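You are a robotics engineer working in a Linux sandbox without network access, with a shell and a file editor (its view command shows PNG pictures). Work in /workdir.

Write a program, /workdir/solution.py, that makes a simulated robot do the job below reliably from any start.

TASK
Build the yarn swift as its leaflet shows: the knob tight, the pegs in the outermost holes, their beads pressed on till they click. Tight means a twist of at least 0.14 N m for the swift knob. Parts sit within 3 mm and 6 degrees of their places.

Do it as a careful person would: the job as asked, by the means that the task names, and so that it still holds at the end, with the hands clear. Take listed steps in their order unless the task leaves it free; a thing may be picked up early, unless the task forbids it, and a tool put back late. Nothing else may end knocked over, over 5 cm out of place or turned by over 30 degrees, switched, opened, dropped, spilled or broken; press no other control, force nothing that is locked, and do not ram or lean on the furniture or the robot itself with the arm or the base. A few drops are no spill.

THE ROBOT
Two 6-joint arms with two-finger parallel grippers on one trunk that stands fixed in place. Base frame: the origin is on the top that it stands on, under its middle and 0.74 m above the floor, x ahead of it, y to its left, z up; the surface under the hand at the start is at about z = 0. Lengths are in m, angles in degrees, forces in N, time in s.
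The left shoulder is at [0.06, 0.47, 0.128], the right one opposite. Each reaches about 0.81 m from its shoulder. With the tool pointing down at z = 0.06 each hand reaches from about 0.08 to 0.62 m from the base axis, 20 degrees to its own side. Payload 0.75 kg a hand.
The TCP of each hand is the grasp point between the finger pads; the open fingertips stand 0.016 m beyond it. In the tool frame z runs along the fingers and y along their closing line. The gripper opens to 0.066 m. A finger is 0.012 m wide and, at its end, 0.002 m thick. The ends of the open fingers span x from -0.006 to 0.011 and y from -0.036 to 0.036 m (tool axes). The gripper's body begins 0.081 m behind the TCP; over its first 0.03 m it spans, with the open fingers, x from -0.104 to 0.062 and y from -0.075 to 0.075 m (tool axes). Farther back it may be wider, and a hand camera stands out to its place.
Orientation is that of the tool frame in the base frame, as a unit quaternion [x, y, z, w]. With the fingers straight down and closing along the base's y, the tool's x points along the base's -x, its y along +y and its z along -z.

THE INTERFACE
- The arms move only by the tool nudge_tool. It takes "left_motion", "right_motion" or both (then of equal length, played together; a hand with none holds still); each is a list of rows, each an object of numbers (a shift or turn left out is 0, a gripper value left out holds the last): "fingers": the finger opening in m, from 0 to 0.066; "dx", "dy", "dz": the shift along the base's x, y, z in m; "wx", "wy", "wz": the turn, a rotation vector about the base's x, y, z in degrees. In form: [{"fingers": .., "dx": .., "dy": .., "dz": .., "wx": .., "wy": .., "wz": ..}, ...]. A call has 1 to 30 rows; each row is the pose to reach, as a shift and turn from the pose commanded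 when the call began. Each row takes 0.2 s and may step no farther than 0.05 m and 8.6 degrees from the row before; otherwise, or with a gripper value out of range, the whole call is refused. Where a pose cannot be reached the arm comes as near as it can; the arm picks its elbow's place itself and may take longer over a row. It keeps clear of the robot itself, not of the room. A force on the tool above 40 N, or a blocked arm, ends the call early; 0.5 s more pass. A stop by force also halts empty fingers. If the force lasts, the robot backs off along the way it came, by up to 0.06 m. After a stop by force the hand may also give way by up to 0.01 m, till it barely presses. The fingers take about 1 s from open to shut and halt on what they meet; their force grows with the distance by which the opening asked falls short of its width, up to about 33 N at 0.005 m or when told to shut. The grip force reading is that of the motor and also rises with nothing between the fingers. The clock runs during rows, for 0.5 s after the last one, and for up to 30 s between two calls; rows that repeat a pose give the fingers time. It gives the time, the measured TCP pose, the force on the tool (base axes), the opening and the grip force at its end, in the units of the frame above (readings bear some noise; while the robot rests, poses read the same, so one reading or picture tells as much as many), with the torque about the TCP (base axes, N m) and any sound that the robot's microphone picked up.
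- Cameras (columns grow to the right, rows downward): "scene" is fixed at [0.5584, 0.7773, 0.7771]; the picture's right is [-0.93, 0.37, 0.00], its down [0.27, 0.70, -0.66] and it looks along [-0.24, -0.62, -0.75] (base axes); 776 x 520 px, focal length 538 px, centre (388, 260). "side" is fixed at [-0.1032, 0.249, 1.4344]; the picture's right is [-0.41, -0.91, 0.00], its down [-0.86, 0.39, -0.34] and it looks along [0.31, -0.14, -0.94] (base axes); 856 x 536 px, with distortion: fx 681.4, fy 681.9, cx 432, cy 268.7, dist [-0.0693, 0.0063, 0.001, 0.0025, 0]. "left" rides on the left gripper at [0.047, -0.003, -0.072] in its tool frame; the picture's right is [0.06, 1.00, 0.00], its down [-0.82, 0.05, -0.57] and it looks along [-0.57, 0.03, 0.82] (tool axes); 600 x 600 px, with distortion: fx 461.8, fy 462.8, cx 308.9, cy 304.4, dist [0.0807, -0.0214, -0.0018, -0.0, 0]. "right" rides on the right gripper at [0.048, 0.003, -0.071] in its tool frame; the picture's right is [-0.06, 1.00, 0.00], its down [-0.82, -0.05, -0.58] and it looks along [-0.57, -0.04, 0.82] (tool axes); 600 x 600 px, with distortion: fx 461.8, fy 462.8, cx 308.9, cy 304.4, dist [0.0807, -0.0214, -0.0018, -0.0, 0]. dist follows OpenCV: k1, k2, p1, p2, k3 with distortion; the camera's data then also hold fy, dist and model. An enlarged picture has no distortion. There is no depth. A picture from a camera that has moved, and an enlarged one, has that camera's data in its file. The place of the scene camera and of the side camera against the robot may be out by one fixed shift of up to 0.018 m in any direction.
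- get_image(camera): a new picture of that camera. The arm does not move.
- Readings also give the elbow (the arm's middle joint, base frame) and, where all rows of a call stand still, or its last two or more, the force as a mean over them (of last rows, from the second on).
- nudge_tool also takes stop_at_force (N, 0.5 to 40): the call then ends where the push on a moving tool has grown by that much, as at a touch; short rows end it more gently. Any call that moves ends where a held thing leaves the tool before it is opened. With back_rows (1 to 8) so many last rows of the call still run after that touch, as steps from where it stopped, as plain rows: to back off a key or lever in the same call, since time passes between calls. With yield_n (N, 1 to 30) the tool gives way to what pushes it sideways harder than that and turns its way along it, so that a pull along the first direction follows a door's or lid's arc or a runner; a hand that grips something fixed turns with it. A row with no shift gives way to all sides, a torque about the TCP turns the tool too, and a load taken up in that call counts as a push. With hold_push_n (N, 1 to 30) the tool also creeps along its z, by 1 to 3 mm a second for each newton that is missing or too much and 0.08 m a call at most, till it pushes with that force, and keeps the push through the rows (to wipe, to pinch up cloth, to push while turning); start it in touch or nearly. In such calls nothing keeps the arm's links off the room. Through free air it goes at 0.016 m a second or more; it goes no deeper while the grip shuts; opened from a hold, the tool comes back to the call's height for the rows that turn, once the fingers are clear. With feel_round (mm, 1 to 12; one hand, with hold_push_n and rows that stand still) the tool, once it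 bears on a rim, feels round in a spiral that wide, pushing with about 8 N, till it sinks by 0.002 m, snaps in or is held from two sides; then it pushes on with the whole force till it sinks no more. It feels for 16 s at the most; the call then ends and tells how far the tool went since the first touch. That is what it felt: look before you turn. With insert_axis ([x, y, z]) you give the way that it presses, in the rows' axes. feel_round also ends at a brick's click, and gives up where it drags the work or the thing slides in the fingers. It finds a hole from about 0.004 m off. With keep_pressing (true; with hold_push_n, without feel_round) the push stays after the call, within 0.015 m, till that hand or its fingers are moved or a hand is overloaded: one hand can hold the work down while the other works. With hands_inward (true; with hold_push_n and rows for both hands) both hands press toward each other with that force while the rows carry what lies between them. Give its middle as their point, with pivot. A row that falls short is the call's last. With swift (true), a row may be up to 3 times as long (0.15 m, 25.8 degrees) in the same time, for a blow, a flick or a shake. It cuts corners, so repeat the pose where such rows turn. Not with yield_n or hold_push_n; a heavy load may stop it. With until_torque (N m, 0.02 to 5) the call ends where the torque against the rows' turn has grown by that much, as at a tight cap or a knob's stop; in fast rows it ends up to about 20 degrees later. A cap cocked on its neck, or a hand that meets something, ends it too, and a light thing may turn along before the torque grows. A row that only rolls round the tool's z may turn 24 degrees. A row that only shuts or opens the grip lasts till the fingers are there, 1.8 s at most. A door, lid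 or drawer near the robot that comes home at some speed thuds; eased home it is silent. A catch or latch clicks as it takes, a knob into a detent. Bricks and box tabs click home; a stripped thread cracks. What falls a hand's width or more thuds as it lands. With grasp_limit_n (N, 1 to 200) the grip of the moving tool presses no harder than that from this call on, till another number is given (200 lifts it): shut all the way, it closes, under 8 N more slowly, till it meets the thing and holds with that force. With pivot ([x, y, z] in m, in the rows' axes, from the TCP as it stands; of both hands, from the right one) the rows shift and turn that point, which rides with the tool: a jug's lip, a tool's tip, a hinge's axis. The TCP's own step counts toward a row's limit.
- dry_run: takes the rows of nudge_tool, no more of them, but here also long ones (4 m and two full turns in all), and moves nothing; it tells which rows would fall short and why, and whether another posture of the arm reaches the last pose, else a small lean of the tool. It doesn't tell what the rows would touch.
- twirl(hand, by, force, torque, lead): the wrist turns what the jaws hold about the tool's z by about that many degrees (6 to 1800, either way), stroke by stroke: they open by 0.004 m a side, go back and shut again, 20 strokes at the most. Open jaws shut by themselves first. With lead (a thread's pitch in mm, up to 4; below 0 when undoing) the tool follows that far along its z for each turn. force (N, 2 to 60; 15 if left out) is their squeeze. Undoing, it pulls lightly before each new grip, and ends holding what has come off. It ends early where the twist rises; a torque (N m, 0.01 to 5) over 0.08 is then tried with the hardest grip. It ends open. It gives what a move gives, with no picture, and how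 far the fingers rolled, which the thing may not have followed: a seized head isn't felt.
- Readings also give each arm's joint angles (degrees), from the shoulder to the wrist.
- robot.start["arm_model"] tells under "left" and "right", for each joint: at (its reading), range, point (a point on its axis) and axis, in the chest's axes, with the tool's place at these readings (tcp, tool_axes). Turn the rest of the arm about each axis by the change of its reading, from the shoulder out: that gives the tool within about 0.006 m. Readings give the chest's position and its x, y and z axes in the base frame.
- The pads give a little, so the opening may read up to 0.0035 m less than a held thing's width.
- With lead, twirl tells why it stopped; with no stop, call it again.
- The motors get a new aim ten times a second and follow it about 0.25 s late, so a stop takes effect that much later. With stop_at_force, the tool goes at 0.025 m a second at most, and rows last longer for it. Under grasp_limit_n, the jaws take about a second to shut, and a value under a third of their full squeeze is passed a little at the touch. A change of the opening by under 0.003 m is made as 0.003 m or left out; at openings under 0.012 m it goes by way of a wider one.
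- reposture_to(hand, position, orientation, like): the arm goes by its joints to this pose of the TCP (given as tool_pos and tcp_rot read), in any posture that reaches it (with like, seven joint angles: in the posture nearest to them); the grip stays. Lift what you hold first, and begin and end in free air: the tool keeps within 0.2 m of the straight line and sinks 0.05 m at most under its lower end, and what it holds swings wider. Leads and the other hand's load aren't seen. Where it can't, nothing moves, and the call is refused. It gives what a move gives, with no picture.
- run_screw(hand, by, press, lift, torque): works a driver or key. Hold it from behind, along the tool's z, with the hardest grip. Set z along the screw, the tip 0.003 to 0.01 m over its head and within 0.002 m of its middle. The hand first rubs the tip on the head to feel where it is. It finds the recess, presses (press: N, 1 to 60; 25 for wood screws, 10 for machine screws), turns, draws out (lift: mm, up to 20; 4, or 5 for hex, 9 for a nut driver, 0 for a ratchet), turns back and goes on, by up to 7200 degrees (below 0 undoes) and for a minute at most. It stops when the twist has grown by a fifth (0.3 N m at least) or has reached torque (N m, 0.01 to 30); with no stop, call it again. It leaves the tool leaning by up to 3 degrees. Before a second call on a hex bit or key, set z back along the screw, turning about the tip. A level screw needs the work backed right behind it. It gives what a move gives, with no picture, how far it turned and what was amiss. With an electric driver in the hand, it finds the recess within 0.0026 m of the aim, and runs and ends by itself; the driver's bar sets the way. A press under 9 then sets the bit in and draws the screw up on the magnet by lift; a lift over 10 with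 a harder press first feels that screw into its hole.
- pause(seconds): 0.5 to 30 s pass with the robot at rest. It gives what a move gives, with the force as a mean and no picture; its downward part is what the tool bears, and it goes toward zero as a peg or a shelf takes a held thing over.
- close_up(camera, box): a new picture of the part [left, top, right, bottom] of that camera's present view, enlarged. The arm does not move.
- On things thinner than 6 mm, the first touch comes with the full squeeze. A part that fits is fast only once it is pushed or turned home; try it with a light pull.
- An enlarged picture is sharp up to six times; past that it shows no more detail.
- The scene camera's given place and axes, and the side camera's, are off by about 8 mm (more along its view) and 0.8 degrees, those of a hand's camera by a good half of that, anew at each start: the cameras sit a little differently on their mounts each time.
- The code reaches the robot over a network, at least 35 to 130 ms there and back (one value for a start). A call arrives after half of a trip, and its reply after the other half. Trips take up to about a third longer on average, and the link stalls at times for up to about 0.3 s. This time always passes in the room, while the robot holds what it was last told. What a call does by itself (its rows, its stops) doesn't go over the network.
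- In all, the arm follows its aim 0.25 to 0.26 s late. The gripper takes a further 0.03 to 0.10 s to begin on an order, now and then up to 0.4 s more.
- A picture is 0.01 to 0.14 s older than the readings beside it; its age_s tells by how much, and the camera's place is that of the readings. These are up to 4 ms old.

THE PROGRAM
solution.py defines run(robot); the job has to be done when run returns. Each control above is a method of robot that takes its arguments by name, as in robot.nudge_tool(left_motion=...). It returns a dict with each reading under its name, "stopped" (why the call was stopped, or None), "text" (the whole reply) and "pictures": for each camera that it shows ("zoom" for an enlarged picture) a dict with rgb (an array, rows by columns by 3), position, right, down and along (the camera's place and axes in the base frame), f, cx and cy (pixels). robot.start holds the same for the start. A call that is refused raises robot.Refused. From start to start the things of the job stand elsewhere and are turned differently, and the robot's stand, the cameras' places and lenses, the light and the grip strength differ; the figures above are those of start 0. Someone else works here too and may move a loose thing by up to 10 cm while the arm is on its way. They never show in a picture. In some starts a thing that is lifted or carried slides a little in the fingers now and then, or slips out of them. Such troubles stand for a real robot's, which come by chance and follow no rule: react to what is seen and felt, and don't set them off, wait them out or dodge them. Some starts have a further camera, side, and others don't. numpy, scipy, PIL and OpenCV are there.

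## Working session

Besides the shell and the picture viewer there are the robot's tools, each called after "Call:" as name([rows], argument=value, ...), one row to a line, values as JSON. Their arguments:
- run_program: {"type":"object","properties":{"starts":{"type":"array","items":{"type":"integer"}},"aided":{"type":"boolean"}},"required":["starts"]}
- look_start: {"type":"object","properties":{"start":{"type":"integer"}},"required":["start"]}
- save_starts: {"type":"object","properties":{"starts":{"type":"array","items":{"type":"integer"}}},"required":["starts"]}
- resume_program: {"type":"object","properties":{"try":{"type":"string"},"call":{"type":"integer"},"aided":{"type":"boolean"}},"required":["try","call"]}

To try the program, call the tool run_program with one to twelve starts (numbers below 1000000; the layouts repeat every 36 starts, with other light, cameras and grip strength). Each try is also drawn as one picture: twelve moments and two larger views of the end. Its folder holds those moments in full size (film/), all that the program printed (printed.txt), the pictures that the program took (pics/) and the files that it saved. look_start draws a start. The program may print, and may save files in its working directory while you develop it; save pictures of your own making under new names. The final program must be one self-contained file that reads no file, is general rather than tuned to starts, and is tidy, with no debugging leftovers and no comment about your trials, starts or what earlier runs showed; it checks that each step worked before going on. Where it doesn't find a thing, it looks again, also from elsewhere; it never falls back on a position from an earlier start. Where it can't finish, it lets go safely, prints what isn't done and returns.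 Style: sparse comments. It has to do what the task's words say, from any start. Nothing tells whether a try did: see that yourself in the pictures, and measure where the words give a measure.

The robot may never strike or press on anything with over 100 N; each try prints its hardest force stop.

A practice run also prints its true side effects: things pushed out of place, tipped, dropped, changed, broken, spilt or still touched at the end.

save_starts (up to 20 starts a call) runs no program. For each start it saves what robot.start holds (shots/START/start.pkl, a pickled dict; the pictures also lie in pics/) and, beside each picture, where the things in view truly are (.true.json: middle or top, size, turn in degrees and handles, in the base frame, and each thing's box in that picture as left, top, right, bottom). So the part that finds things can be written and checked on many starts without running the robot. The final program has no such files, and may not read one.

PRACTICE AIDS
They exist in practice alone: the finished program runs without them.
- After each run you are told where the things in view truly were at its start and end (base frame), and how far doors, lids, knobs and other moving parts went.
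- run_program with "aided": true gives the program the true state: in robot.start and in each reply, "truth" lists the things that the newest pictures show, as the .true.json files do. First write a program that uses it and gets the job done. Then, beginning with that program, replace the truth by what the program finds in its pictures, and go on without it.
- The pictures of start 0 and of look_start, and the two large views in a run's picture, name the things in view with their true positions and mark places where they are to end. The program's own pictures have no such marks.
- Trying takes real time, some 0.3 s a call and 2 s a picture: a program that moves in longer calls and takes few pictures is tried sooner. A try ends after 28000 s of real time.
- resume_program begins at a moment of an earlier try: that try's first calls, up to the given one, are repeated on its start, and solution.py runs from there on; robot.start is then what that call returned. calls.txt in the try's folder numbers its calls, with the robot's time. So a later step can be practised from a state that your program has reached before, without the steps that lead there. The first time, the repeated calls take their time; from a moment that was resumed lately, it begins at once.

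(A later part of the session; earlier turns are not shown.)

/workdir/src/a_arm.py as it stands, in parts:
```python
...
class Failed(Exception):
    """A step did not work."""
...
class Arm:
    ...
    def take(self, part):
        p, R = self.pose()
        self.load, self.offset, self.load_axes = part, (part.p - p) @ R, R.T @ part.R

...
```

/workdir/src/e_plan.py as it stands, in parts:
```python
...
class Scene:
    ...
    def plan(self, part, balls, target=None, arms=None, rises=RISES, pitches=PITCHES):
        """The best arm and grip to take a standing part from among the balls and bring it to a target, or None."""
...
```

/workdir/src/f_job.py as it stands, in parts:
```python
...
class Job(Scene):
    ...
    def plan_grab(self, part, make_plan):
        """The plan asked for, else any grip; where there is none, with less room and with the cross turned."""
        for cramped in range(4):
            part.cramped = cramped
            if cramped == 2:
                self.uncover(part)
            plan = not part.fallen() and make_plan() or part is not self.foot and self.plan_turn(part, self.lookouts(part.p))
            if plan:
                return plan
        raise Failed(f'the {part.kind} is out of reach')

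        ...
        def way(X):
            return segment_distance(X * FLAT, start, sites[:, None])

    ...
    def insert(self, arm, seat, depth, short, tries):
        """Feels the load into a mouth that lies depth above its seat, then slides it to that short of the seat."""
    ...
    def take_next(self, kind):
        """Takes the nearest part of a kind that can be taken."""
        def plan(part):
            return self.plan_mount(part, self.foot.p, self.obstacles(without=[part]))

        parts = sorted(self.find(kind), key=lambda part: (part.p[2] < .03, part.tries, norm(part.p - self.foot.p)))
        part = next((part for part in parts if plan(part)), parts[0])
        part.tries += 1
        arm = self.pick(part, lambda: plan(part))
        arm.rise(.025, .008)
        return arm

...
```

```bash
cd /workdir && cat src/b_shapes.py src/c_view.py
```

```text
class Shape:
    """A solid with its origin in the middle of its underside."""
    colour, height, radius, plain = '', 0, 0, .5

    def paint(self, P):
        return np.full(len(P), CLASSES.index(self.colour))

    def entry(self, origin, directions):
        """How far along each ray the solid is first met; infinite for a miss."""
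        middle, reach = UP * self.height / 2, np.hypot(self.radius, self.height / 2)
        nearest = directions @ (middle - origin)
        t = nearest[:, None] + np.linspace(-reach, reach, int(np.clip(reach / .0008, 30, 130)))
        hit = self.inside(origin + directions[:, None] * t[..., None]) & (t > 0)
        return np.where(hit, t, np.inf).min(1)


class Turned(Shape):
    def __init__(self, colour, millimetres, plain=.5):
        self.colour, self.profile, self.plain = colour, np.array(millimetres) / 1000, plain
        self.radius, self.height = self.profile.max(0)
        self.outer = self.profile[:self.profile[:, 1].argmax() + 1]

    def inside(self, P, skin=.0004):
        z = P[..., 2]
        r = np.interp(z, self.outer[:, 1] + np.arange(len(self.outer)) * 1e-9, self.outer[:, 0])
        return (z > self.outer[0, 1] + skin) & (z < self.height - skin) & (np.hypot(P[..., 0], P[..., 1]) < r - skin)

    def edges(self, eye, step):
        """Points and tangents of the outline and the sharp edges that face the eye."""
        profile, runs = self.profile, np.diff(self.profile, axis=0)
        normals = unit(runs[:, ::-1] * [1, -1])
        away, toward = norm(eye[:2]), np.arctan2(eye[1], eye[0])
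        points, tangents = [], []
        for i, (r, z) in enumerate(profile[1:-1], 1):
            a = np.linspace(0, 2 * np.pi, int(np.clip(2 * np.pi * r / step, 14, 200)), endpoint=False)
            below, above = (normals[j, 0] * (away * np.cos(a) - r) + normals[j, 1] * (eye[2] - z) > 0 for j in (i - 1, i))
            convex, sharp = normals[i - 1] @ runs[i] < 0, normals[i - 1] @ normals[i] < .8
            a = a[(below != above) & convex | below & above & sharp] + toward
            points.append(np.c_[r * np.cos(a), r * np.sin(a), np.full(len(a), z)])
            tangents.append(np.c_[-np.sin(a), np.cos(a), 0 * a])
        for (r, z), run, normal in zip(profile, runs, normals):
            k = (normal[0] * r - normal[1] * (eye[2] - z)) / (normal[0] * away + 1e-12)
            n = int(norm(run) / step + .5)
            if run[1] > 0 and abs(k) < 1 and n:
                for a in toward + np.arccos(k), toward - np.arccos(k):
                    lift = np.array([[np.cos(a), np.sin(a), 0], UP])
                    points.append(([r, z] + run * (np.arange(n)[:, None] + .5) / n) @ lift)
                    tangents.append(np.tile(unit(run @ lift), (n, 1)))
        return np.vstack(points), np.vstack(tangents)

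    @lru_cache
    def balls(self):
        z = np.linspace(self.outer[0, 1] + .004, self.height - .004, int(self.height / .009) + 1)
        r = np.interp(z, self.outer[:, 1], self.outer[:, 0])
        return np.array([[*(max(b - .006, 0) * heading(a)[:2]), h, min(b, .006)] for h, b in zip(z, r)
                         for a in np.linspace(0, 360, int(b / .0025) if b > .008 else 1, endpoint=False)])


class Bead(Shape):
    colour, height, radius = 'yellow', .024, .0131
    middle = UP * .012

    def inside(self, P, skin=.0004):
        return (norm(P - self.middle) < self.radius - skin) & (P[..., 2] > skin)

    def edges(self, eye, step):
        sight, k = unit(eye - self.middle), self.radius / norm(eye - self.middle)
        u = unit(np.cross(sight, [.3, .9, .1]))
        v = np.cross(sight, u)
        a = np.linspace(0, 2 * np.pi, int(np.clip(2 * np.pi * self.radius / step, 14, 200)), endpoint=False)[:, None]
        P = self.middle + self.radius * (k * sight + np.sqrt(1 - k * k) * (np.cos(a) * u + np.sin(a) * v))
        return P[P[:, 2] > 0], (np.cos(a) * v - np.sin(a) * u)[P[:, 2] > 0]

    def balls(self):
        return np.array([[*self.middle, self.radius]])


class Bar(Shape):
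    """An arm of the cross, along its x axis."""
    colour, height, radius, width = 'wood', .016, .165, .028
    NOTCH, BAND, HOLES = .0142, (.0404, .0745), (.09, .12, .15)

    def __init__(self, band, notch_up):
        self.band, self.notch_up = band, notch_up
        L, W, H, N = self.radius, self.width / 2, self.height, self.NOTCH
        floor, roof = (0, H / 2) if notch_up else (H / 2, H)
        lines = []
        for x in 1, -1:
            for y in 1, -1:
                side = (0, y, 0)
                lines += [((x * N, y * W, H), (x * L, y * W, H), UP, side), ((x * N, y * W, 0), (x * L, y * W, 0), -UP, side),
                          ((0, y * W, roof), (x * N, y * W, roof), UP, side), ((0, y * W, floor), (x * N, y * W, floor), -UP, side),
                          ((x * L, y * W, 0), (x * L, y * W, H), (x, 0, 0), side)]
                lines += [((x * b, y * W, 0), (x * b, y * W, H), side, side) for b in self.BAND]
            lines += [((x * L, -W, H), (x * L, W, H), UP, (x, 0, 0)), ((x * L, -W, 0), (x * L, W, 0), -UP, (x, 0, 0))]
            lines += [((x * b, -W, z), (x * b, W, z), up, up) for b in self.BAND for z, up in ((H, UP), (0, -UP))]
            lines += [((x * N, -W, H * notch_up), (x * N, W, H * notch_up), UP if notch_up else -UP, (-x, 0, 0))]
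        self.lines = np.array(lines, float)
        self.holes = [(0, roof, .00415), (0, floor, .00415)] + [(x * h, H - .0003, .00505) for x in (1, -1) for h in self.HOLES]

    def paint(self, P):
        banded = (abs(P[:, 0]) > self.BAND[0]) & (abs(P[:, 0]) < self.BAND[1])
        return np.where(banded, CLASSES.index(self.band), CLASSES.index('wood'))

    def inside(self, P, skin=.0004):
        x, y, z = abs(P[..., 0]), abs(P[..., 1]), P[..., 2] - self.height / 2
        notch = (x < self.NOTCH + skin) & ((z if self.notch_up else -z) > -skin)
        return (x < self.radius - skin) & (y < self.width / 2 - skin) & (abs(z) < self.height / 2 - skin) & ~notch

    def edges(self, eye, step):
        points, tangents = [], []
        for a, b, one, other in self.lines:
            facing = (eye - a) @ one > 0, (eye - a) @ other > 0
            n = int(norm(b - a) / step + .5)
            if n and (facing[0] != facing[1] or facing[0] and one @ other > 0):
                points.append(a + (b - a) * (np.arange(n)[:, None] + .5) / n)
                tangents.append(np.tile(unit(b - a), (n, 1)))
        a = np.arange(14) * np.pi / 7
        for x, z, r in self.holes:
            points.append(np.c_[x + r * np.cos(a), r * np.sin(a), np.full(14, z)])
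            tangents.append(np.c_[-np.sin(a), np.cos(a), 0 * a])
        return np.vstack(points), np.vstack(tangents)

    @lru_cache
    def balls(self):
        return np.array([[x, y, .008, .009] for x in np.linspace(-.157, .157, 27) for y in (-.006, .006)])


# Brightness, red against blue and green against both, as logarithms over the table's colour; then their spreads.
COLOURS = {
    'table': (0, 0, 0, .2, .05, .025),
    'green': (-.5, .14, .15, .22, .06, .035),
    'wood': (-.15, .85, .03, .25, .12, .025),
    'yellow': (-.28, 1.36, .32, .28, .17, .06),
    'purple': (-.5, .3, -.42, .22, .08, .08),
    'white': (.25, .33, 0, .2, .06, .025),
    'teal': (-.37, -.49, .35, .25, .22, .1),
    'orange': (-.2, 1.24, -.08, .25, .14, .03),
    'brown': (-.62, .89, -.01, .16, .07, .02),
    'black': (-1.2, .24, -.01, .35, .08, .03),
}
CLASSES = [*COLOURS, 'shaded wood']

SHAPES = {
    'foot': Turned('green', [(0, 0), (65, 1.2), (65, 9.2), (62, 11), (26, 17), (22.8, 21.7), (3.9, 22), (3.9, 116.5),
                             (2.8, 118), (0, 118)]),
    'column': Turned('wood', [(0, 0), (20, 0), (20, 8), (14, 16), (14, 34), (20, 42), (20, 50), (4.15, 50), (4.15, 49)]),
    'ring': Turned('white', [(0, 0), (19.8, .2), (19.9, 8.7), (4.15, 9), (4.15, 8)]),
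    'teal arm': Bar('teal', True),
    'orange arm': Bar('orange', False),
    'collar': Turned('yellow', [(0, 0), (11.6, 0), (11.9, 8.4), (4.15, 9), (4.15, 8)]),
    'knob': Turned('purple', [(0, 0), (16.2, 0), (16.8, 3), (16.8, 17), (14.3, 20), (0, 20)], .27),
    'peg': Turned('wood', [(0, 11), (8, 11), (8, 19), (7, 23), (7, 81), (4, 81), (4, 88), (3.3, 89), (0, 89)]),
    'bead': Bead(),
}
PEG_WITH_TENON = Turned('shaded wood', [(0, 0), (4.2, 0), (4.9, 1), (4.9, 11), *SHAPES['peg'].profile[1:] * 1000])

# Where a part is held: its width there, the height on the part and how far beyond the TCP the pads touch.
Hold = namedtuple('Hold', 'width height bite')
HOLDS = {
    'foot': Hold(.008, .056, .01), 'column': Hold(.04, .005, .0125), 'ring': Hold(.04, .005, .0125),
    'teal arm': Hold(.028, .005, .0125), 'orange arm': Hold(.028, .012, .01), 'collar': Hold(.024, .005, .0125),
    'knob': Hold(.033, .01, .009), 'peg': Hold(.014, .034, .01), 'bead': Hold(.026, .012, .007),
}
BAR_ON_EDGE = Hold(.016, .008, .016)
# The parts on the spindle in their order, and the heights of their undersides.
SEATS = {'column': .022, 'ring': .072, 'teal arm': .081, 'orange arm': .081, 'collar': .097, 'knob': .107}
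KIT = {**dict.fromkeys(SEATS, 1), 'peg': 4, 'bead': 4}


class Part:
    def __init__(self, kind, p, R=None):
        self.kind, self.shape, self.hold = kind, SHAPES[kind], HOLDS[kind]
        self.is_bar = isinstance(self.shape, Bar)
        self.p, self.R = np.array(p, float), np.eye(3) if R is None else R
        self.tries, self.cramped, self.lost, self.unsure = 0, 0, False, False

    def world(self, P):
        return P @ self.R.T + self.p

    def local(self, X):
        return (X - self.p) @ self.R

    def middle(self):
        return self.world(UP * self.shape.height / 2)

    def fallen(self):
        return tilt_of(self.R) > 25

    def moved(self, shift):
        part = copy(self)
        part.p = self.p + shift
        return part

    def lay(self, spot, toward, tilt):
        """Rests the part on the table, with its axis tilted toward a bearing."""
        self.shape = PEG_WITH_TENON if self.kind == 'peg' else self.shape
        self.hold = BAR_ON_EDGE if self.is_bar and tilt == 90 else HOLDS[self.kind]
        self.R, half = align(self.R[:, 2], rot_z(toward) @ rot_y(tilt) @ UP) @ self.R, self.shape.height / 2
        aside = Bar.width / 2 if self.is_bar else self.shape.radius
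        self.p = spot * FLAT + UP * (aside if tilt % 180 else half) - self.R[:, 2] * half
        return self

    def rolls(self):
        """A bar as it would lie on each of its four faces."""
        bars = [copy(self).shift(self.middle(), np.r_[0, 0, 0, angle * self.R[:, 0]]) for angle in range(0, 360, 90)]
        return [bar.lay(self.middle(), bearing(bar.R[:, 2]), 90 * round(tilt_of(bar.R) / 90)) for bar in bars]

    def face(self, axis):
        """Turns the part about its middle until it points that way."""
        return self.shift(self.middle(), np.r_[0, 0, 0, turn_of(align(self.R[:, 2], axis))])

    def shift(self, pivot, motion):
        R = turn(motion[3:])
        self.p, self.R = pivot + R @ (self.p - pivot) + motion[:3], R @ self.R
        return self

    def balls(self):
        balls = self.shape.balls()
        return np.c_[self.world(balls[:, :3]), balls[:, 3]]


def finger_corners(gap, side):
    """Corners of a hull around one finger, in tool axes."""
    rings = ((.0165, -.0035, .008, 0, .002), (-.035, -.024, .025, .004, .026), (-.05, -.028, .028, .005, .027))
    rings = [*np.linspace(*rings[:2], 5), rings[2]]
    return np.array([(x, side * (gap / 2 + y), z) for z, x0, x1, y0, y1 in rings for x in (x0, x1) for y in (y0, y1)])


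class View:
    """A hand camera's picture, placed by the arm's present calibration."""

    def __init__(self, arm, picture, screens=()):
        self.arm, self.gap, self.screens = arm, arm.read('finger_gap'), screens
        R = camera_axes(picture) @ arm.mount[1].T
        self.q = arm.unchain(picture['position'] - R @ arm.mount[0], R)
        self.f = np.array([picture['f'], picture.get('fy', picture['f'])], float)
        self.centre = np.array([picture['cx'], picture['cy']]) - .5
        self.distortion = np.array(picture.get('dist', np.zeros(5)), float)
        self.rgb = np.asarray(picture['rgb'])[..., :3]
        self.size = np.array(self.rgb.shape[1::-1])
        self.place()
        self.table = self.table_colour() if arm.table_colour is None else arm.table_colour
        self.cache = {}

    def place(self, fingers=(1, -1)):
        """Takes the camera's pose from the calibration, and masks these fingers and the screens."""
        self.p, self.R = self.arm.camera(self.q)
        p, R = self.arm.pose(self.q)
        mask = np.zeros(self.rgb.shape[:2], np.uint8)
        for corners in [finger_corners(self.gap, side) @ R.T + p for side in fingers] + [
                box for box in self.screens if ((box - self.p) @ self.R[:, 2]).min() > .02]:
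            cv2.fillConvexPoly(mask, cv2.convexHull(np.clip(self.project(corners), -5000, 5000).astype(np.int32)), 1)
        margin = self.f[0] * (.016 if self.arm.errors.any() else .08)
        self.free = cv2.distanceTransform(1 - mask, cv2.DIST_L2, 3) > margin
        self.free[:3] = self.free[-3:] = self.free[:, :3] = self.free[:, -3:] = False

    def between_fingers(self):
        """This view for what the hand holds: nothing hides it, but it is in the fingers' shade."""
        view, classes = copy(self), self.classes.copy()
        classes[..., CLASSES.index('wood')] = classes[..., CLASSES.index('shaded wood')]
        view.cache, view.screens = {**self.cache, 'classes': classes}, ()
        view.place(())
        return view

    def table_colour(self):
        X = np.mgrid[0:.5:.01, -.5:.5:.01, 0:1].reshape(3, -1).T
        u = self.project(X)
        rgb = self.at(self.rgb, u)[self.at(self.free, u)].astype(float) + 1
        if len(rgb) < 20:
            rgb = self.rgb[self.free][::50].astype(float) + 1
        blueness = rgb[:, 2] / rgb[:, 0]
        usual = np.median(blueness[blueness >= np.median(blueness) * .9])
        return np.median(rgb[abs(np.log(blueness / usual)) <= .08], axis=0)

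    def project(self, X):
        C = (X - self.p) @ self.R
        depth = np.maximum(C[..., 2], 1e-3)
        x, y = C[..., 0] / depth, C[..., 1] / depth
        k1, k2, p1, p2, k3 = self.distortion
        r = np.minimum(x * x + y * y, 1.2)
        g = 1 + r * (k1 + r * (k2 + r * k3))
        near = r < 1.2
        return np.stack([x * g + near * (2 * p1 * x * y + p2 * (r + 2 * x * x)),
                         y * g + near * (2 * p2 * x * y + p1 * (r + 2 * y * y))], -1) * self.f + self.centre

    def at(self, image, u):
        i = np.clip(np.rint(u), 0, self.size - 1).astype(int)
        return image[i[..., 1], i[..., 0]]

    def sees(self, X):
        return self.at(self.free, self.project(X))

    def tones(self):
        logs = np.log((cv2.GaussianBlur(self.rgb.astype(np.float32), (0, 0), 1) + 8) / np.float32(self.table + 8))
        return logs @ np.float32([[1 / 3, 1, -.5], [1 / 3, 0, 1], [1 / 3, -1, -.5]])

    @property
    def classes(self):
        """For each pixel, how likely each of CLASSES is, from 0 to 255."""
        if 'classes' not in self.cache:
            tones = self.tones()
            fits = np.dstack([(1 + (((tones - c[:3]) / c[3:]) ** 2).sum(2) / 5) ** -4 / c[3:].prod()
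                              for c in np.float32(list(COLOURS.values()))])
            shares = 255 * fits / (fits.sum(2, keepdims=True) + .3)
            shaded = shares[..., CLASSES.index('wood')] + shares[..., CLASSES.index('brown')]
            self.cache['classes'] = np.dstack([shares, shaded]).astype(np.uint8)
        return self.cache['classes']

    def share(self, colour, u):
        return self.at(self.classes[..., CLASSES.index(colour)], u) / 255

    @property
    def contrast(self):
        if 'contrast' not in self.cache:
            rgb = cv2.GaussianBlur(self.rgb.astype(np.float32), (0, 0), .8) / np.float32(self.table)
            self.cache['contrast'] = rgb @ np.float32([[1 / 3, 1.5, -1.5], [1 / 3, 0, 3], [1 / 3, -1.5, -1.5]])
        return self.cache['contrast']

    def nearest_edges(self, u, normals, reach):
        """Offsets along the normals to the most likely edge, and its strength."""
        t = np.arange(-reach - 1.5, reach + 1.6, .5)
        profile = 0
        for aside in -1.5, 0, 1.5:
            w = np.float32(u[:, None] + t[:, None] * normals[:, None] + aside * normals[:, None, ::-1] * [1, -1])
            profile = profile + cv2.remap(self.contrast, w[..., 0], w[..., 1], cv2.INTER_LINEAR, borderMode=cv2.BORDER_REPLICATE) / 3
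        slope = norm(profile[:, 2:] - profile[:, :-2])
        a, b, c, t = slope[:, :-2], slope[:, 1:-1], slope[:, 2:], t[2:-2]
        merit = np.where((b >= a) & (b >= c), np.sqrt(b) * np.exp(-.75 * (t / reach) ** 2), 0)
        best = np.arange(len(u)), merit.argmax(1)
        a, b, c = a[best], b[best], c[best]
        return t[best[1]] + np.clip(.25 * (a - c) / np.minimum(a - 2 * b + c, -1e-6), -.5, .5), b * (merit[best] > 0)

    def hidden(self, X, parts):
        out = np.zeros(len(X), bool)
        rays = unit(X - self.p)
        for part in parts:
            eye, directions = part.local(self.p), rays @ part.R
            middle = UP * part.shape.height / 2 - eye
            close = ~out & (norm(np.cross(directions, middle)) < np.hypot(part.shape.radius, part.shape.height / 2))
            if close.any():
                out[close] = part.shape.entry(eye, directions[close]) < norm(X - self.p)[close] - .0005
        return out

    def outline(self, part, others=(), pixels=6):
        """World points of the part's visible edges, with their tangents."""
        eye = part.local(self.p)
        P, T = part.shape.edges(eye, norm(eye) / self.f[0] * pixels)
        X, T = part.world(P), T @ part.R.T
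        keep = self.sees(X)
        keep[keep] = ~self.hidden(X[keep], {part, *others})
        return X[keep], T[keep]

    def measure(self, part, others, reach):
        """Edge points, how their offsets change as they move, the offsets in pixels and their weights."""
        X, T = self.outline(part, others)
        if not len(X):
            return X, X, np.zeros(0), np.zeros(0)
        u = self.project(X)
        normals = unit(self.project(X + 1e-4 * T) - u)[:, ::-1] * [1, -1]
        offsets, strength = self.nearest_edges(u, normals, reach)
        slopes = np.stack([((self.project(X + d) - u) * normals).sum(1) for d in np.eye(3) * 1e-5], 1) / 1e-5
        return X, slopes, offsets, np.clip((strength - .008) / .04, 0, 1)

    def match(self, part, shifts, others=()):
        """How well the colours inside and outside the outline agree, for each shift of the part."""
        eye = part.local(self.p)
        P, T = part.shape.edges(eye, max(part.shape.radius / 14, .003))
        aside = unit(np.cross(T, P - eye)) * max(.0022, 2.2 * norm(eye) / self.f[0])
        P = np.vstack([P + aside, P - aside])
        rays = unit(P - eye)
        depth = part.shape.entry(eye, rays)
        on = np.isfinite(depth)
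        P[on] = eye + rays[on] * depth[on, None]
        rim = np.tile(on[:len(T)] != on[len(T):], 2)
        rim &= (part.kind != 'foot') | (P[:, 2] < .015)
        P, on = P[rim], on[rim]
        X = part.world(P)
        u = self.project(X + shifts[:, None])
        seen = self.at(self.free, u) & ~self.hidden(X, set(others) - {part})
        i = np.clip(np.rint(u), 0, self.size - 1).astype(int)
        agree = self.classes[i[..., 1], i[..., 0], part.shape.paint(P)] / 255 * seen
        inner, outer = (agree[:, m].sum(1) / np.maximum(seen[:, m].sum(1), .45 * m.sum() + 1) for m in (on, ~on))
        return inner - outer


def robust(offsets, weights, scale):
    return weights / (1 + (offsets / scale) ** 2) ** 1.5


def fit(views, parts, spread, others=(), pivot=None, axes=np.eye(3), reaches=(7, 4, 2.5, 2)):
    """Moves the parts as one body onto their edges; returns the share of their outline that is met.

    spread is how far they may be from where they are now: shifts, then turns about the pivot, in the given axes.
    """
    pivot = parts[0].p.copy() if pivot is None else pivot
    basis = np.kron(np.eye(2), axes) * spread
    total, met = np.zeros(6), 0
    for reach in reaches:
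        X, slopes, offsets, weights = map(np.concatenate, zip(*[
            view.measure(part, [*parts, *others], reach) for view in views for part in parts]))
        if len(X) < 10:
            return 0
        J = np.c_[slopes, np.radians(np.cross(X - pivot, slopes))] @ basis
        step = np.zeros(6)
        for scale in reach, reach / 2, reach / 3, reach / 4, reach / 4:
            w = robust(offsets - J @ step, weights, scale) / max(.8, reach / 3) ** 2
            step = np.linalg.solve(J.T @ (J * w[:, None]) + np.eye(6), J.T @ (w * offsets) - total)
        for part in parts:
            part.shift(pivot, basis @ step)
        pivot, total = pivot + (basis @ step)[:3], total + step
        met = np.mean((abs(offsets - J @ step) < 1) * (weights > .2))
    return met


def grid(reach, step, axes=np.eye(3)[:2]):
    t = np.arange(-int(reach / step), int(reach / step) + 1) * step
    return np.stack(np.meshgrid(*[t] * len(axes)), -1).reshape(-1, len(axes)) @ axes


def spot_foot(view):
    """The foot as this one view places it, whatever the calibration, or None."""
    green = view.classes[..., CLASSES.index('green')] > 100
    green = cv2.morphologyEx(np.uint8(green & view.free), cv2.MORPH_OPEN, np.ones((5, 5)))
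    _, _, stats, centres = cv2.connectedComponentsWithStats(green)
    best, best_match = None, .45
    for area, centre in zip(stats[1:, 4], centres[1:]):
        ray = unit(view.R @ np.r_[(centre - view.centre) / view.f, 1])
        distance = (.012 - view.p[2]) / min(ray[2], -.1)
        if distance > .8 or not .3 < area / (np.pi * (.065 * view.f[0] / distance) ** 2 * max(-ray[2], .1)) < 2.5:
            continue
        foot = Part('foot', view.p + ray * distance - .012 * UP)
        shifts = (grid(.04, .004)[:, None] + grid(.16 * distance, .02 * distance, ray[None])).reshape(-1, 3)
        scores = view.match(foot, shifts)
        if scores.max() > best_match:
            foot.p += shifts[scores.argmax()]
            best, best_match = foot, scores.max()
    if best and fit([view], [best], [.02, .02, .02, 5, 5, 0], reaches=(9, 7, 5, 3, 2)) > .45:
        return best
    return None


def calibrate_roughly(arms, sightings):
    """Finds the arms' errors from views of the foot; returns the foot."""
    middle = np.median([foot.p[:2] for _, foot in sightings], axis=0)
    seen = [(view, (foot.p - view.p) @ view.R, foot.R[:, 2] @ view.R) for view, foot in sightings
            if norm(foot.p[:2] - middle) < .12]

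    def misfit(x, scale):
        errors = dict(zip(arms, x[2:].reshape(len(arms), -1) * Arm.ERRORS))
        out = [x[2:]]
        for view, offset, normal in seen:
            p, R = view.arm.camera(view.q, errors[view.arm])
            miss, ray = p + R @ offset - [*x[:2], 0], R @ unit(offset)
            r = np.r_[(miss - .8 * ray * (ray @ miss)) / (.003 * norm(offset)), (R @ normal)[:2] / .015]
            out.append(r * scale / (norm(r) + 1e-9) * np.sqrt(np.log1p(r @ r / scale ** 2)))
        return np.concatenate(out)

    x = np.r_[middle, np.zeros(18 * len(arms))]
    for scale in 20, 4:
        x = least_squares(misfit, x, x_scale='jac', max_nfev=30, args=(scale,)).x
    for arm, errors in zip(arms, x[2:].reshape(len(arms), -1)):
        arm.errors = errors * Arm.ERRORS
    return Part('foot', [*x[:2], 0])


def calibrate(arms, views, parts, reaches):
    """Adjusts the arms' errors and the parts' places on the table to all edges in all views."""
    first = 18 * len(arms)
    size = first + 3 * len(parts)
    for reach in reaches:
        blocks = []
        for view in views:
            view.place()
            moved = [view.arm.camera(view.q, view.arm.errors + d) for d in np.diag(Arm.ERRORS) / 100]
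            twists = 100 * np.array([np.r_[p - view.p, np.radians(turn_of(R @ view.R.T))] for p, R in moved])
            for k, part in enumerate(parts):
                X, slopes, offsets, weights = view.measure(part, parts, reach)
                J = np.zeros((len(X), size))
                a = 18 * arms.index(view.arm)
                J[:, a:a + 18] = -np.c_[slopes, np.cross(X - view.p, slopes)] @ twists.T
                J[:, first + 3 * k:][:, :2] = slopes[:, :2] * .01
                if part.is_bar:
                    J[:, first + 3 * k + 2] = np.radians(np.cross(X - part.p, slopes)[:, 2])
                blocks.append((J, offsets, weights * min(1, (60 / (len(X) + 1)) ** .5)))
        J, offsets, weights = map(np.concatenate, zip(*blocks))
        total = np.r_[np.concatenate([arm.errors / Arm.ERRORS for arm in arms]), np.zeros(size - first)]
        step = np.zeros(size)
        for scale in reach, reach / 2, reach / 3, reach / 4:
            w = robust(offsets - J @ step, weights, scale)
            step = np.linalg.solve(J.T @ (J * w[:, None]) + np.eye(size), J.T @ (w * offsets) - total)
        for arm, d in zip(arms, step[:first].reshape(-1, 18)):
            arm.errors = arm.errors + d * Arm.ERRORS
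        for part, d in zip(parts, step[first:].reshape(-1, 3)):
            part.shift(part.p, np.r_[d[:2] * .01, 0, 0, 0, d[2]])
    for view in views:
        view.place()
    return np.median(abs(offsets - J @ step))
```

```bash
cd /workdir && cat src/d_find.py; cat dev/dbg.py; cat dev/drop.py; cat dev/build.py
```

```text
class Table:
    """The table from above: where it is bare, and where the leaflets and the wall stand."""
    CELL = .005

    def __init__(self, views):
        self.cells = np.moveaxis(np.mgrid[-.1:.8:self.CELL, -.7:.7:self.CELL, 0:1][..., 0], 0, -1)
        bare, white, count = np.zeros((3, *self.cells.shape[:2]))
        for view in views:
            u = view.project(self.cells)
            seen = view.at(view.free, u) & (norm(self.cells - view.p) < 3 * view.p[2])
            bare = np.maximum(bare, seen * view.share('table', u))
            white, count = white + seen * view.share('white', u), count + seen
        bare = cv2.morphologyEx(np.uint8(bare > .6), cv2.MORPH_OPEN, np.ones((3, 3)))
        paper = cv2.blur((white / np.maximum(count, 1) > .3) * 1., (7, 7)) > .3
        paper = np.uint8(paper & (bare == 0) & (self.cells[..., 0] > .33))
        paper = cv2.morphologyEx(paper, cv2.MORPH_OPEN, np.ones((7, 15)))
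        self.depth = np.cumsum(np.maximum.accumulate(paper), axis=0) * self.CELL
        _, labels, stats, _ = cv2.connectedComponentsWithStats(bare & (self.depth == 0))
        top = cv2.findNonZero(np.uint8(labels == 1 + stats[1:, 4].argmax()))
        self.top = cv2.fillConvexPoly(np.zeros_like(bare), cv2.convexHull(top), 1) & (self.depth < .012)
        self.room = cv2.distanceTransform(self.top, cv2.DIST_L2, 5) * self.CELL
        self.bare = bare > 0

    def at(self, image, X):
        i = np.rint((X - self.cells[0, 0])[..., :2] / self.CELL).astype(int)
        i = np.clip(i, 0, np.array(image.shape) - 1)
        return image[i[..., 0], i[..., 1]]

    def balls(self, parts):
        """The leaning leaflets, and whatever else covers the table apart from these parts."""
        depth, cells = self.depth[::2, ::4], self.cells[::2, ::4]
        slope = (depth > 0) & (depth < .2)
        leaflets = np.c_[cells[slope][:, :2] + [.008, 0], depth[slope] * 1.37 - .006, np.full(slope.sum(), .01)]
        covered = (self.top > 0) & ~self.bare & (self.depth == 0)
        for part in parts:
            half = part.R[:, 0] * (part.shape.radius - .014) * part.is_bar
            reach = .028 if part.is_bar else part.shape.radius + .014
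            covered &= (segment_distance(self.cells, part.p - half, part.p + half) > reach) | (part.kind == 'peg')
        covered = cv2.erode(np.uint8(covered), np.ones((3, 3)))
        cells = self.cells[::2, ::2][cv2.dilate(covered, np.ones((2, 2)))[::2, ::2] > 0]
        return np.vstack([leaflets, np.c_[cells + .013 * UP, np.full(len(cells), .007)]])


def merit(views, part, others=(), lean=None):
    """Fits a part, on the table unless a lean is allowed; tells from 0 to 1 how well its edges and colours agree."""
    views = [view for view in views if len(view.outline(part, others)[0]) >= 8]
    if not views:
        return 0
    if lean is None:
        swing = 3 * (part.is_bar or part.fallen() and part.kind != 'bead')
        edges = fit(views, [part], [.004, .004, 0, 0, 0, swing], others, part.middle(), reaches=(6, 4, 3, 2)[not swing:])
    else:
        edges = fit(views, [part], [.005] * 3 + [lean] * 3, others, part.middle(), reaches=(12, 9, 6, 4, 3, 2))
    colours = sorted(view.match(part, np.zeros((1, 3)), others)[0] for view in views)
    return edges * max(np.mean(colours[len(colours) // 2:]), 0)


def peaks(places, scores, floor, apart):
    out = []
    for i in np.argsort(-scores):
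        if scores[i] < floor:
            break
        if all(norm(places[i] - places[j]) > apart for j in out):
            out.append(i)
    return out


def round_places(views, models, table):
    """Likely places of a part that rests as one of these models does at the origin."""
    model, cells = models[0], np.mgrid[-.1:.75:.0025, -.7:.7:.0025, 0:1].reshape(3, -1).T
    cells = cells[table.at(table.room, cells) > 0]
    inner = cells + UP * (.012 if model.kind == 'foot' else model.middle()[2] * 1.2)
    total = np.zeros((len(models), len(cells)))
    for view in views:
        coloured = cv2.dilate(view.classes[..., CLASSES.index(model.shape.colour)], np.ones((9, 9))) * view.free
        likely = np.flatnonzero((view.at(coloured, view.project(inner)) > 150) & (norm(cells - view.p) < .7))
        tiles = np.floor(cells[likely] / .08) @ [100, 1, 0]
        for tile in np.unique(tiles):
            members = likely[tiles == tile]
            middle = cells[members].mean(0)
            total[:, members] += np.maximum([view.match(m.moved(middle), cells[members] - middle) for m in models], 0) ** 2
    return [models[total[:, i].argmax()].moved(cells[i]) for i in peaks(cells, total.max(0), .2, .02)[:12]]


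def bar_places(views, kind, table, fallen):
    shape, X = SHAPES[kind], table.cells + UP * Bar.height
    colours, total = 0, 1e-3
    for view in views:
        u = view.project(X)
        weight = view.at(view.free, u) * view.p[2] ** 4 / norm(X - view.p) ** 6
        colours, total = colours + weight * [view.share(shape.band, u), view.share('wood', u)], total + weight
    band, wood = np.float32(colours / total * table.top)
    around, scores, yaws = grid(.171, table.CELL).reshape(69, 69, 3).transpose(1, 0, 2), [], np.arange(0, 180, 2)
    for yaw in yaws:
        x, y, _ = np.moveaxis(abs(around @ rot_z(yaw)), -1, 0)
        on, banded = (x < shape.radius) & (y < shape.width / 2), (x > Bar.BAND[0]) & (x < Bar.BAND[1])
        scores.append(np.prod([cv2.filter2D(image, -1, np.float32(mask / mask.sum()))
                               for image, mask in ((band, on & banded), (wood, on & ~banded))], axis=0).ravel())
    cells, scores = table.cells.reshape(-1, 3), np.array(scores)
    places = [Part(kind, cells[i], rot_z(yaws[scores[:, i].argmax()])) for i in peaks(cells, scores.max(0), .08, .05)[:3]]
    places = [roll for place in places for roll in (place.rolls() if fallen else [place])]
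    for place in places:
        fit(views, [place], [.005, .005, 0, 0, 0, 3], reaches=(10, 7))
    return places


def blobs(views, colour, table, known):
    """Points in space at which the views agree on a colour that no known part accounts for."""
    cells, votes = table.cells[:, :, None] + np.arange(.005, .2, .01)[:, None] * UP, 0
    for view in views:
        fresh = np.uint8(view.free)
        for ball in (ball for part in known if part.shape.colour in colour for ball in part.balls()):
            radius = (ball[3] + .003) * view.f[0] / norm(ball[:3] - view.p)
            cv2.circle(fresh, np.clip(view.project(ball[:3]), -5000, 5000).astype(int).tolist(), int(radius), 0, -1)
        votes = votes + view.at(fresh * (view.classes[..., CLASSES.index(colour)] / 255 - .5), view.project(cells))
    labels = ndimage.label((votes > .6) & (table.room[..., None] > 0))[0]
    weights = np.bincount(labels.ravel(), votes.ravel() * (labels.ravel() > 0))
    return [np.average(cells[labels == k], 0, votes[labels == k] ** 3) for k in np.argsort(-weights)[:4] if weights[k] > 3]


def places_aloft(views, kind, table, known):
    """Likely places of a part that leans against other things or lies on them."""
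    model = Part(kind, np.zeros(3)).lay(0, 0, 0)
    if model.is_bar:
        groups = [((a + b) / 2, [turn(roll * unit(b - a)) @ align(heading(0), unit(b - a)) for roll in range(0, 360, 15)])
                  for a, b in combinations(blobs(views, model.shape.band, table, known), 2) if abs(norm(b - a) - .115) < .025]
    else:
        tilts = range(0, {'bead': 1, 'peg': 181, 'knob': 181}.get(kind, 91), 15)
        turns = [rot_z(toward) @ rot_y(tilt) for tilt in tilts
                 for toward in np.linspace(0, 360, int(1 + 18 * heading(tilt)[1]), endpoint=False)]
        groups = [(spot, turns) for spot in blobs(views, model.shape.colour, table, known)]
    places = []
    for spot, turns in groups:
        guesses = [copy(model).shift(model.middle(), np.r_[spot - model.middle(), turn_of(R)]) for R in turns]
        places += likeliest(views[-3:], guesses, grid(.012, .004, np.eye(3)), 6 + 6 * model.is_bar, known)
    for place in places:
        place.hold = BAR_ON_EDGE if place.is_bar and abs(place.R[2, 1]) > abs(place.R[2, 2]) else place.hold
        place.score = merit(views, place, known, 6 * (kind != 'bead')) - .08
    level = [copy(place).face(UP) for place in sorted(places, key=lambda place: -place.score)[:2] if not place.is_bar]
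    for place in level:
        place.score = merit(views, place, known, 0) - .03
    return places + level


def detect(views, wanted, table, known=(), fallen=False):
    """Finds the wanted number of each kind of part on the table, apart from the known ones."""
    places = []
    for kind in sorted(set(wanted) | ({'bead', 'collar'} if {'bead', 'collar'} & set(wanted) else set())):
        model = Part(kind, .009 * UP * (kind == 'peg'))
        places += bar_places(views, kind, table, fallen) if model.is_bar else round_places(views, [model], table)
        if fallen and kind in wanted and kind not in ('foot', 'bead') and not model.is_bar:
            places += round_places(views, [copy(model).lay(0, toward, 90) for toward in range(0, 180, 10)], table)
    for place in places:
        place.score = merit(views, place, known)
    taken = []
    for place in sorted(places, key=lambda place: -place.score):
        if place.score > .18 and all(norm((place.middle() - other.middle())[:2]) > .015 or other.p[2] > .03
                                     for other in [*known, *taken]):
            taken.append(place)
    return [place for kind, count in wanted.items() for place in [t for t in taken if t.kind == kind][:count]]


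def find_bore(views, part, others):
    """The direction of the dark bore of the knob or of a bead; None if the views do not show a bead's."""
    is_bead = part.kind == 'bead'
    ways = unit(np.random.default_rng(0).normal(size=(4000, 3))) if is_bead else np.array([-part.R[:, 2], part.R[:, 2]])
    across = unit(np.cross(ways, [.3, .9, .1]))
    around = np.array([np.cos(a) * across + np.sin(a) * np.cross(ways, across) for a in np.arange(12) * np.pi / 6])
    scores = np.zeros(len(ways))
    for view in views:
        seen = copy(part)
        if fit([view], [seen], [.004, .004, .004, 0, 0, 0], others, reaches=(6, 4, 3, 2)) < .5 * part.shape.plain:
            continue
        centres = seen.middle() + ways * part.shape.height / 2
        light = np.log(cv2.GaussianBlur(view.rgb.max(2), (0, 0), 1) + 10.)
        inner, outer = (view.at(light, view.project(X)) for X in (centres + .0028 * around, centres + .006 * around))
        facing = (unit(view.p - centres) * ways).sum(1)
        darkness = np.percentile(outer, 25, axis=0) - np.percentile(inner, 75, axis=0)
        scores += (np.maximum(darkness, 0) - .15) * (facing > .35) * view.sees(centres)
    trace('bore', part, score=scores.max(), way=ways[scores.argmax()] / 1000)
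    if not is_bead:
        return ways[scores.argmax()]
    weights = np.maximum(scores - .7 * scores.max(), 0) * (ways @ ways[scores.argmax()] > .9)
    return unit(weights @ ways) if scores.max() > .2 else None


def end_for_end(part):
    return copy(part).face(-part.R[:, 2])


def relocate(views, parts, reach, others=(), step=.0015):
    """Shifts parts that stand on the table to where their colours fit best."""
    shifts = grid(reach, step)
    scores = sum(view.match(part, shifts, [*parts, *others]) for view in views for part in parts)
    best = shifts[np.argmax(scores - .1 * norm(shifts) / reach)]
    for part in parts:
        part.p = part.p + best


def likeliest(views, guesses, shifts, count, others=()):
    """The few guesses whose colours fit best, each moved by its best shift."""
    scores = np.array([sum(view.match(guess, shifts, others) for view in views) - 2 * norm(shifts) for guess in guesses])
    return [guesses[i].moved(shifts[scores[i].argmax()]) for i in np.argsort(-scores.max(1))[:count]]


def fit_load(view, part):
    """Fits the part that the camera's own hand holds, however it has slid; returns the share of its outline met."""
    view, (p, R), shape = view.between_fingers(), view.arm.pose(), part.shape
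    pads, long = p + R[:, 2] * part.hold.bite, part.is_bar or shape.height > .04
    usual = len(view.outline(part)[0]) + 1

    def held(guess):
        middle = guess.world(UP * np.clip(guess.local(pads)[2], 0, shape.height))
        ahead, across, along = (middle - pads) @ R
        return abs(across) < .005 and abs(ahead - .002) < shape.radius + .002 and -.012 < along < .008

    def refine(guess, lean, reaches):
        guess, lean = copy(guess), lean * (part.kind != 'bead')
        fit([view], [guess], [.003, .001 + lean / 3000, .003, lean, lean, part.is_bar], (), pads, R, reaches)
        met = fit([view], [guess], [.002, .001, .002, long, 2 * long, part.is_bar], (), pads, R, (4, 3, 2, 2))
        shown = min(len(view.outline(guess)[0]) / usual, 1)
        return met * shown * held(guess) - .08 * (lean > 0 and not long), guess

    slid, = likeliest([view], [part], grid(.008, .001, R.T[::2]), 1)
    fits = [refine(part, 0, ()), refine(slid, 0, (12, 8, 5)), refine(slid, 3, (14, 9, 6, 4))]
    fits += [refine(guess, 3, (25, 18, 12, 8, 5)) for guess in (part, slid) if long]
    if max(met for met, _ in fits) < shape.plain + .1 * long:
        guesses = [part.moved(depth * R[:, 2]).shift(pads, np.r_[0, 0, 0, angles])
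                   for angles in grid(30 * (part.kind != 'bead'), 7.5, R.T[:2]) for depth in np.arange(-.01, shape.height, .01)]
        guesses = likeliest([view], [part, *filter(held, guesses)], grid(.007, .003, R.T), 16)
        fits += [(met - .05, guess) for met, guess in (refine(guess, 6, (25, 18, 12, 8, 5)) for guess in guesses)]
    met, best = max(fits, key=lambda entry: entry[0])
    part.p, part.R = best.p, best.R
    return met


# ---------------- debug tail ----------------
import pickle, time, traceback, sys
np.set_printoptions(precision=4, suppress=True, linewidth=200)
LOG, TR = [], []
KIND={'swift foot':'foot','turned column':'column','bearing ring':'ring','brass collar':'collar','teal swift arm':'teal arm','orange swift arm':'orange arm','swift peg':'peg','swift knob':'knob','peg bead':'bead'}
def _strip(r):
    d = {k: v for k, v in r.items() if k not in ('pictures', 'text')}
    d['pictures'] = {c: {k: v for k, v in p.items() if k != 'rgb'} for c, p in r.get('pictures', {}).items()}
    return d
JOB = [None]
_init = Job.__init__
def _i(s, r):
    _init(s, r); JOB[0] = s
Job.__init__ = _i
def _state(j):
    a = lambda x: None if x is None else np.array(x)
    P = j.swift + j.loose; ix = lambda p: P.index(p) if p in P else None
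    return dict(parts=[(p.kind, a(p.p), a(p.R)) for p in P], nswift=len(j.swift), pegs={k: ix(v) for k, v in j.pegs.items()}, beads={k: ix(v) for k, v in j.beads.items()},
                helper=j.helper and j.helper.name, arms={m.name: (a(m.errors), a(m.command), ix(m.load), a(m.offset), a(m.load_axes), a(m.table_colour), m.mount) for m in j.arms})
class Spy:
    def __init__(s, robot):
        s.r = robot; s.start = robot.start; s.Refused = robot.Refused; s.truth = robot.start.get('truth'); s.n = 0; s.clock = 0
        LOG.append(('start', {}, _strip(robot.start), ''))
    def __getattr__(s, name):
        def f(**kw):
            fr = sys._getframe(1); st = []
            while fr and len(st) < 12:
                st.append(fr.f_code.co_name); fr = fr.f_back
            r = getattr(s.r, name)(**kw); s.n += 1; s.clock = r.get('clock', s.clock)
            if 'truth' in r: s.truth = r['truth']
            d = _strip(r); d['n'] = s.n; d['stack'] = st
            if d['pictures'] and JOB[0]: d['state'] = _state(JOB[0])
            if r.get('stopped') or r.get('heard'): TR.append('%d %s %s %s' % (s.n, st[2:6], r.get('heard') or '', (r.get('stopped') or '')[:100]))
            LOG.append((name, kw, d, '')); return r
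        return f
def _f(v):
    if isinstance(v, np.ndarray): return str((v * 1000).round(1).tolist()).replace(' ', '')
    if isinstance(v, float): return '%.2f' % v
    return str(v)[:60]
def trace(what, part=None, **k):
    o = ['%d %.0fs %s' % (SPY.n, SPY.clock, what)]
    if part is not None:
        o.append('%s %s' % (part.kind, _f(part.p)))
        T = [t for t in SPY.truth or [] if KIND.get(t['name']) == part.kind]
        if T and what in ('confirm', 'gripped', 'load', 'seated', 'found', 'knob', 'track', 'peg'):
            c = part.world(UP * (part.shape.height / 2)); t = min(T, key=lambda t: norm(t['centre'] - c))
            o.append('err%s tilt%d/%.1f' % (_f(c - t['centre']), t['tilt'], tilt_of(part.R)))
    a = k.pop('arm', None)
    if a:
        o.append('%s g%.1f F%s' % (a.name[0], a.read('finger_gap') * 1000, str(a.read('wrist_force')).replace(' ', '')))
        if what in ('stroke', 'tight'): o.append('T%.2f q6 %.1f %s' % (a.read('wrist_torque')[2], a.joints()[5], _f(a.pose()[0])))
        if what in ('gripped', 'load'): o.append('off' + _f(a.offset))
    if 'plan' in k: p = k.pop('plan'); o.append('cost%.1f pitch%.0f' % (p.cost, 180 - tilt_of(p.R)))
    if 'cross' in k:
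        c = k.pop('cross')
        if c:
            t = [t for t in SPY.truth or [] if KIND.get(t['name']) == 'teal arm']
            o.append('yaw%.1f tilt%.1f' % (bearing(c[0].R[:, 0]), tilt_of(c[0].R)) + (' (%d,%d)' % (t[0]['yaw'], t[0]['tilt']) if t else ''))
    if 'view' in k:
        v, j = k.pop('view'), k.pop('job'); c = copy(part); oth = [p for p in j.loose + j.swift if p is not part]
        m = fit([v], [c], [.0005, .0005, .002, 0, 0, 0], oth); o.append('met%.2f d%s match%.2f' % (m, _f(c.p - part.p), v.match(c, np.zeros((1, 3)), oth)[0]))
    TR.append(' '.join(o + ['%s=%s' % (n, _f(v)) for n, v in k.items()]))
_run = run
def run(robot):
    global SPY
    SPY = Spy(robot); t = time.process_time()
    try: _run(SPY)
    except Exception:
        e = traceback.format_exc(); TR.append(e); print(' '.join(l.split()[-1] for l in e.split('\n') if ', line' in l), e.strip().split('\n')[-1][:200])
    finally:
        j = JOB[0]; pickle.dump(LOG, open('log.pkl', 'wb')); open('trace.txt', 'w').write('\n'.join(TR) + '\n')
        if j and j.table: pickle.dump((j.table.__dict__, j.fixed, _state(j)), open('end.pkl', 'wb'))
        print('cpu %.0f s, %d calls, %d mounted' % (time.process_time() - t, SPY.n, len(j.swift) if j else 0), [' '.join(l.split()[:1] + l.split()[3:])[:48] for l in TR if 'FAILED' in l][:8])

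_follow = Arm.follow
DROPS = {}
def _dropping(arm, legs, speed=.035, fingers=None):
    caller = [sys._getframe(k).f_code.co_name for k in (1, 2, 3)]
    if not DROPS:
        DROPS['rng'] = rng = np.random.default_rng(int(abs(LOG[0][2]['left_tool_pos'][0]) * 1e4) + SEED)
        DROPS['kinds'] = list(rng.choice(KINDS, NDROP, replace=False))
        TR.append('drops ' + str(DROPS['kinds']))
    rng = DROPS['rng']
    if arm.load and arm.load.kind in DROPS['kinds'] and caller[0] == 'drive' and caller[2] in ('stack', 'bring_over', 'fetch'):
        if caller[2] != 'fetch' or rng.random() < .5:
            DROPS['kinds'].remove(arm.load.kind)
            way = [q for leg in legs for q in leg]
            k = len(way) if rng.random() < .3 else int(rng.integers(3, len(way)))
            _follow(arm, [way[:k]], speed, fingers)
            arm.carry(); TR.append('%d DROP %s at %s' % (SPY.n, arm.load.kind, _f(arm.load.p)))
            arm.play([arm.command], arm.gap() + .008); arm.play([arm.command] * 3); arm.play([arm.command], 0)
            raise Failed('dropped ' + arm.load.kind)
    _follow(arm, legs, speed, fingers)
Arm.follow = _dropping
SEED, NDROP, KINDS = 0, 3, list(KIT)
import glob,sys,re
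s=''.join(open(f).read().rstrip('\n')+'\n\n' for f in sorted(glob.glob('/workdir/src/*.py'))).rstrip('\n')+'\n'
s=re.sub(r'\n\n+(?=(class|def|@lru_cache|[A-Z_]+ = ))',lambda m:m.group(0) if m.group(0).count('\n')<=3 else '\n\n\n',s)
if 'final' in sys.argv: s=''.join(l for l in s.splitlines(True) if not l.strip().startswith('trace('))
else: s+=open('/workdir/dev/dbg.py').read()+''.join(open(f).read() for f in sys.argv[1:])
open('/workdir/solution.py','w').write(s);compile(s,'s','exec');print(len(s.splitlines()),'lines')
```

```bash
cd /workdir && cat dev/ed.py; ls -ld --time-style=full-iso runs/03[5-9]* runs/04* | awk '{print $6,$7,$9}' | awk '{split($3,a,"_"); if(!(a[1] in s)){s[a[1]]=1; print}}'; grep -n "^4[67][0-9] " runs/041_start30/trace.txt | head -20
```

```text
A,B,C,D,E,F=['/workdir/src/'+n for n in ('a_arm.py','b_shapes.py','c_view.py','d_find.py','e_plan.py','f_job.py')]
def sub(f,a,b,n=1):
    s=open(f).read();assert s.count(a)>=1,(f,a);open(f,'w').write(s.replace(a,b,n))
def method(f,name,text,indent='    '):
    """replace (or with empty text delete) a whole def"""
    import re
    s=open(f).read();m=re.search(r'^%sdef %s\(.*?(?=^%s(def |@|class )|^\S|\Z)'%(indent,name,indent),s,re.S|re.M) if indent else re.search(r'^def %s\(.*?\n(?=^\S|\Z)'%name,s,re.S|re.M)
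    assert m,name
    tail=m.group(0)[len(m.group(0).rstrip('\n')):]
    open(f,'w').write(s[:m.start()]+(text.strip('\n')+tail if text else '')+s[m.end():])
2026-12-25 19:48:06.710602930 runs/035_start0
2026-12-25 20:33:36.694702709 runs/036_start0
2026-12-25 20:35:52.834707684 runs/037_start0
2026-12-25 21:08:01.742778184 runs/038_start0
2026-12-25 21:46:50.018863281 runs/039_start26
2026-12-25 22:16:22.158928051 runs/040_start25
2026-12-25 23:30:45.907091198 runs/041_start13
185:462 ['roll', 'screw', 'attempt', 'work']  stopped in row 19 (left hand): the torque grew by the amount asked; the commanded pose is now the me
186:462 789s stroke knob [250.8,20.2,108.5] l g32.2 F[2.4,-3.1,2.5] T-0.22 q6 84.6 [251.9,20.8,126.7] stopped=stopped in row 19 (left hand): the torque grew by the amount
187:463 790s tight knob [250.8,20.2,108.5] l g32.2 F[-0.5,0.5,-0.5] T0.39 q6 85.1 [252.0,20.8,126.7]
188:467 794s track foot [251.5,20.3,0.0] err[6.5,-4.7,0.0] tilt0/0.0 yaw180.0 tilt3.2 (1,0) met=0.67
189:467 794s seated knob [251.6,20.5,107.7] err[6.6,-4.5,0.7] tilt0/0.0 met=0.46 d=[0.1,0.1,0.7]
190:472 806s confirm peg [457.0,-4.0,9.0] err[6.0,-7.0,-0.5] tilt0/0.0 score=0.60 both=[0.6]
191:474 809s over peg [457.0,-4.0,9.0] r g36.0 F[-6.9,-7.1,1.8] cost92.2 pitch30 miss=[0.6,-0.7,-1.1]
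192:476 810s load peg [455.3,1.1,7.7] err[6.3,-1.7,-1.8] tilt2/1.3 r g12.7 F[-12.7,-11.3,0.5] off[15.8,-1.9,37.0] met=0.34 moved=[-4.0,0.6,3.7]
193:476 810s FAILED the peg is not seen in the fingers tb=
```

```bash
cd /workdir && cp -r src /tmp/src_041 && python3 - <<'E'
import sys; sys.path.insert(0,'dev'); from ed import *
sub(F,"""            if plan:
                return plan
        raise Failed(f'the {part.kind} is out of reach')""","""            if plan and (plan.cost < 25 or cramped == 3):
                return plan
        raise Failed(f'the {part.kind} is out of reach')""")
sub(F,"""        part = next((part for part in parts if plan(part)), parts[0])
""","""        part = next((part for part in parts if (way := plan(part)) and way.cost < 15), parts[0])
""")
sub(F,"Takes the nearest part of a kind that can be taken.","Takes the nearest part of a kind that is easy to take.")
E
python3 --version; python3 dev/build.py
```

```text
Python 3.13.15
2414 lines
```

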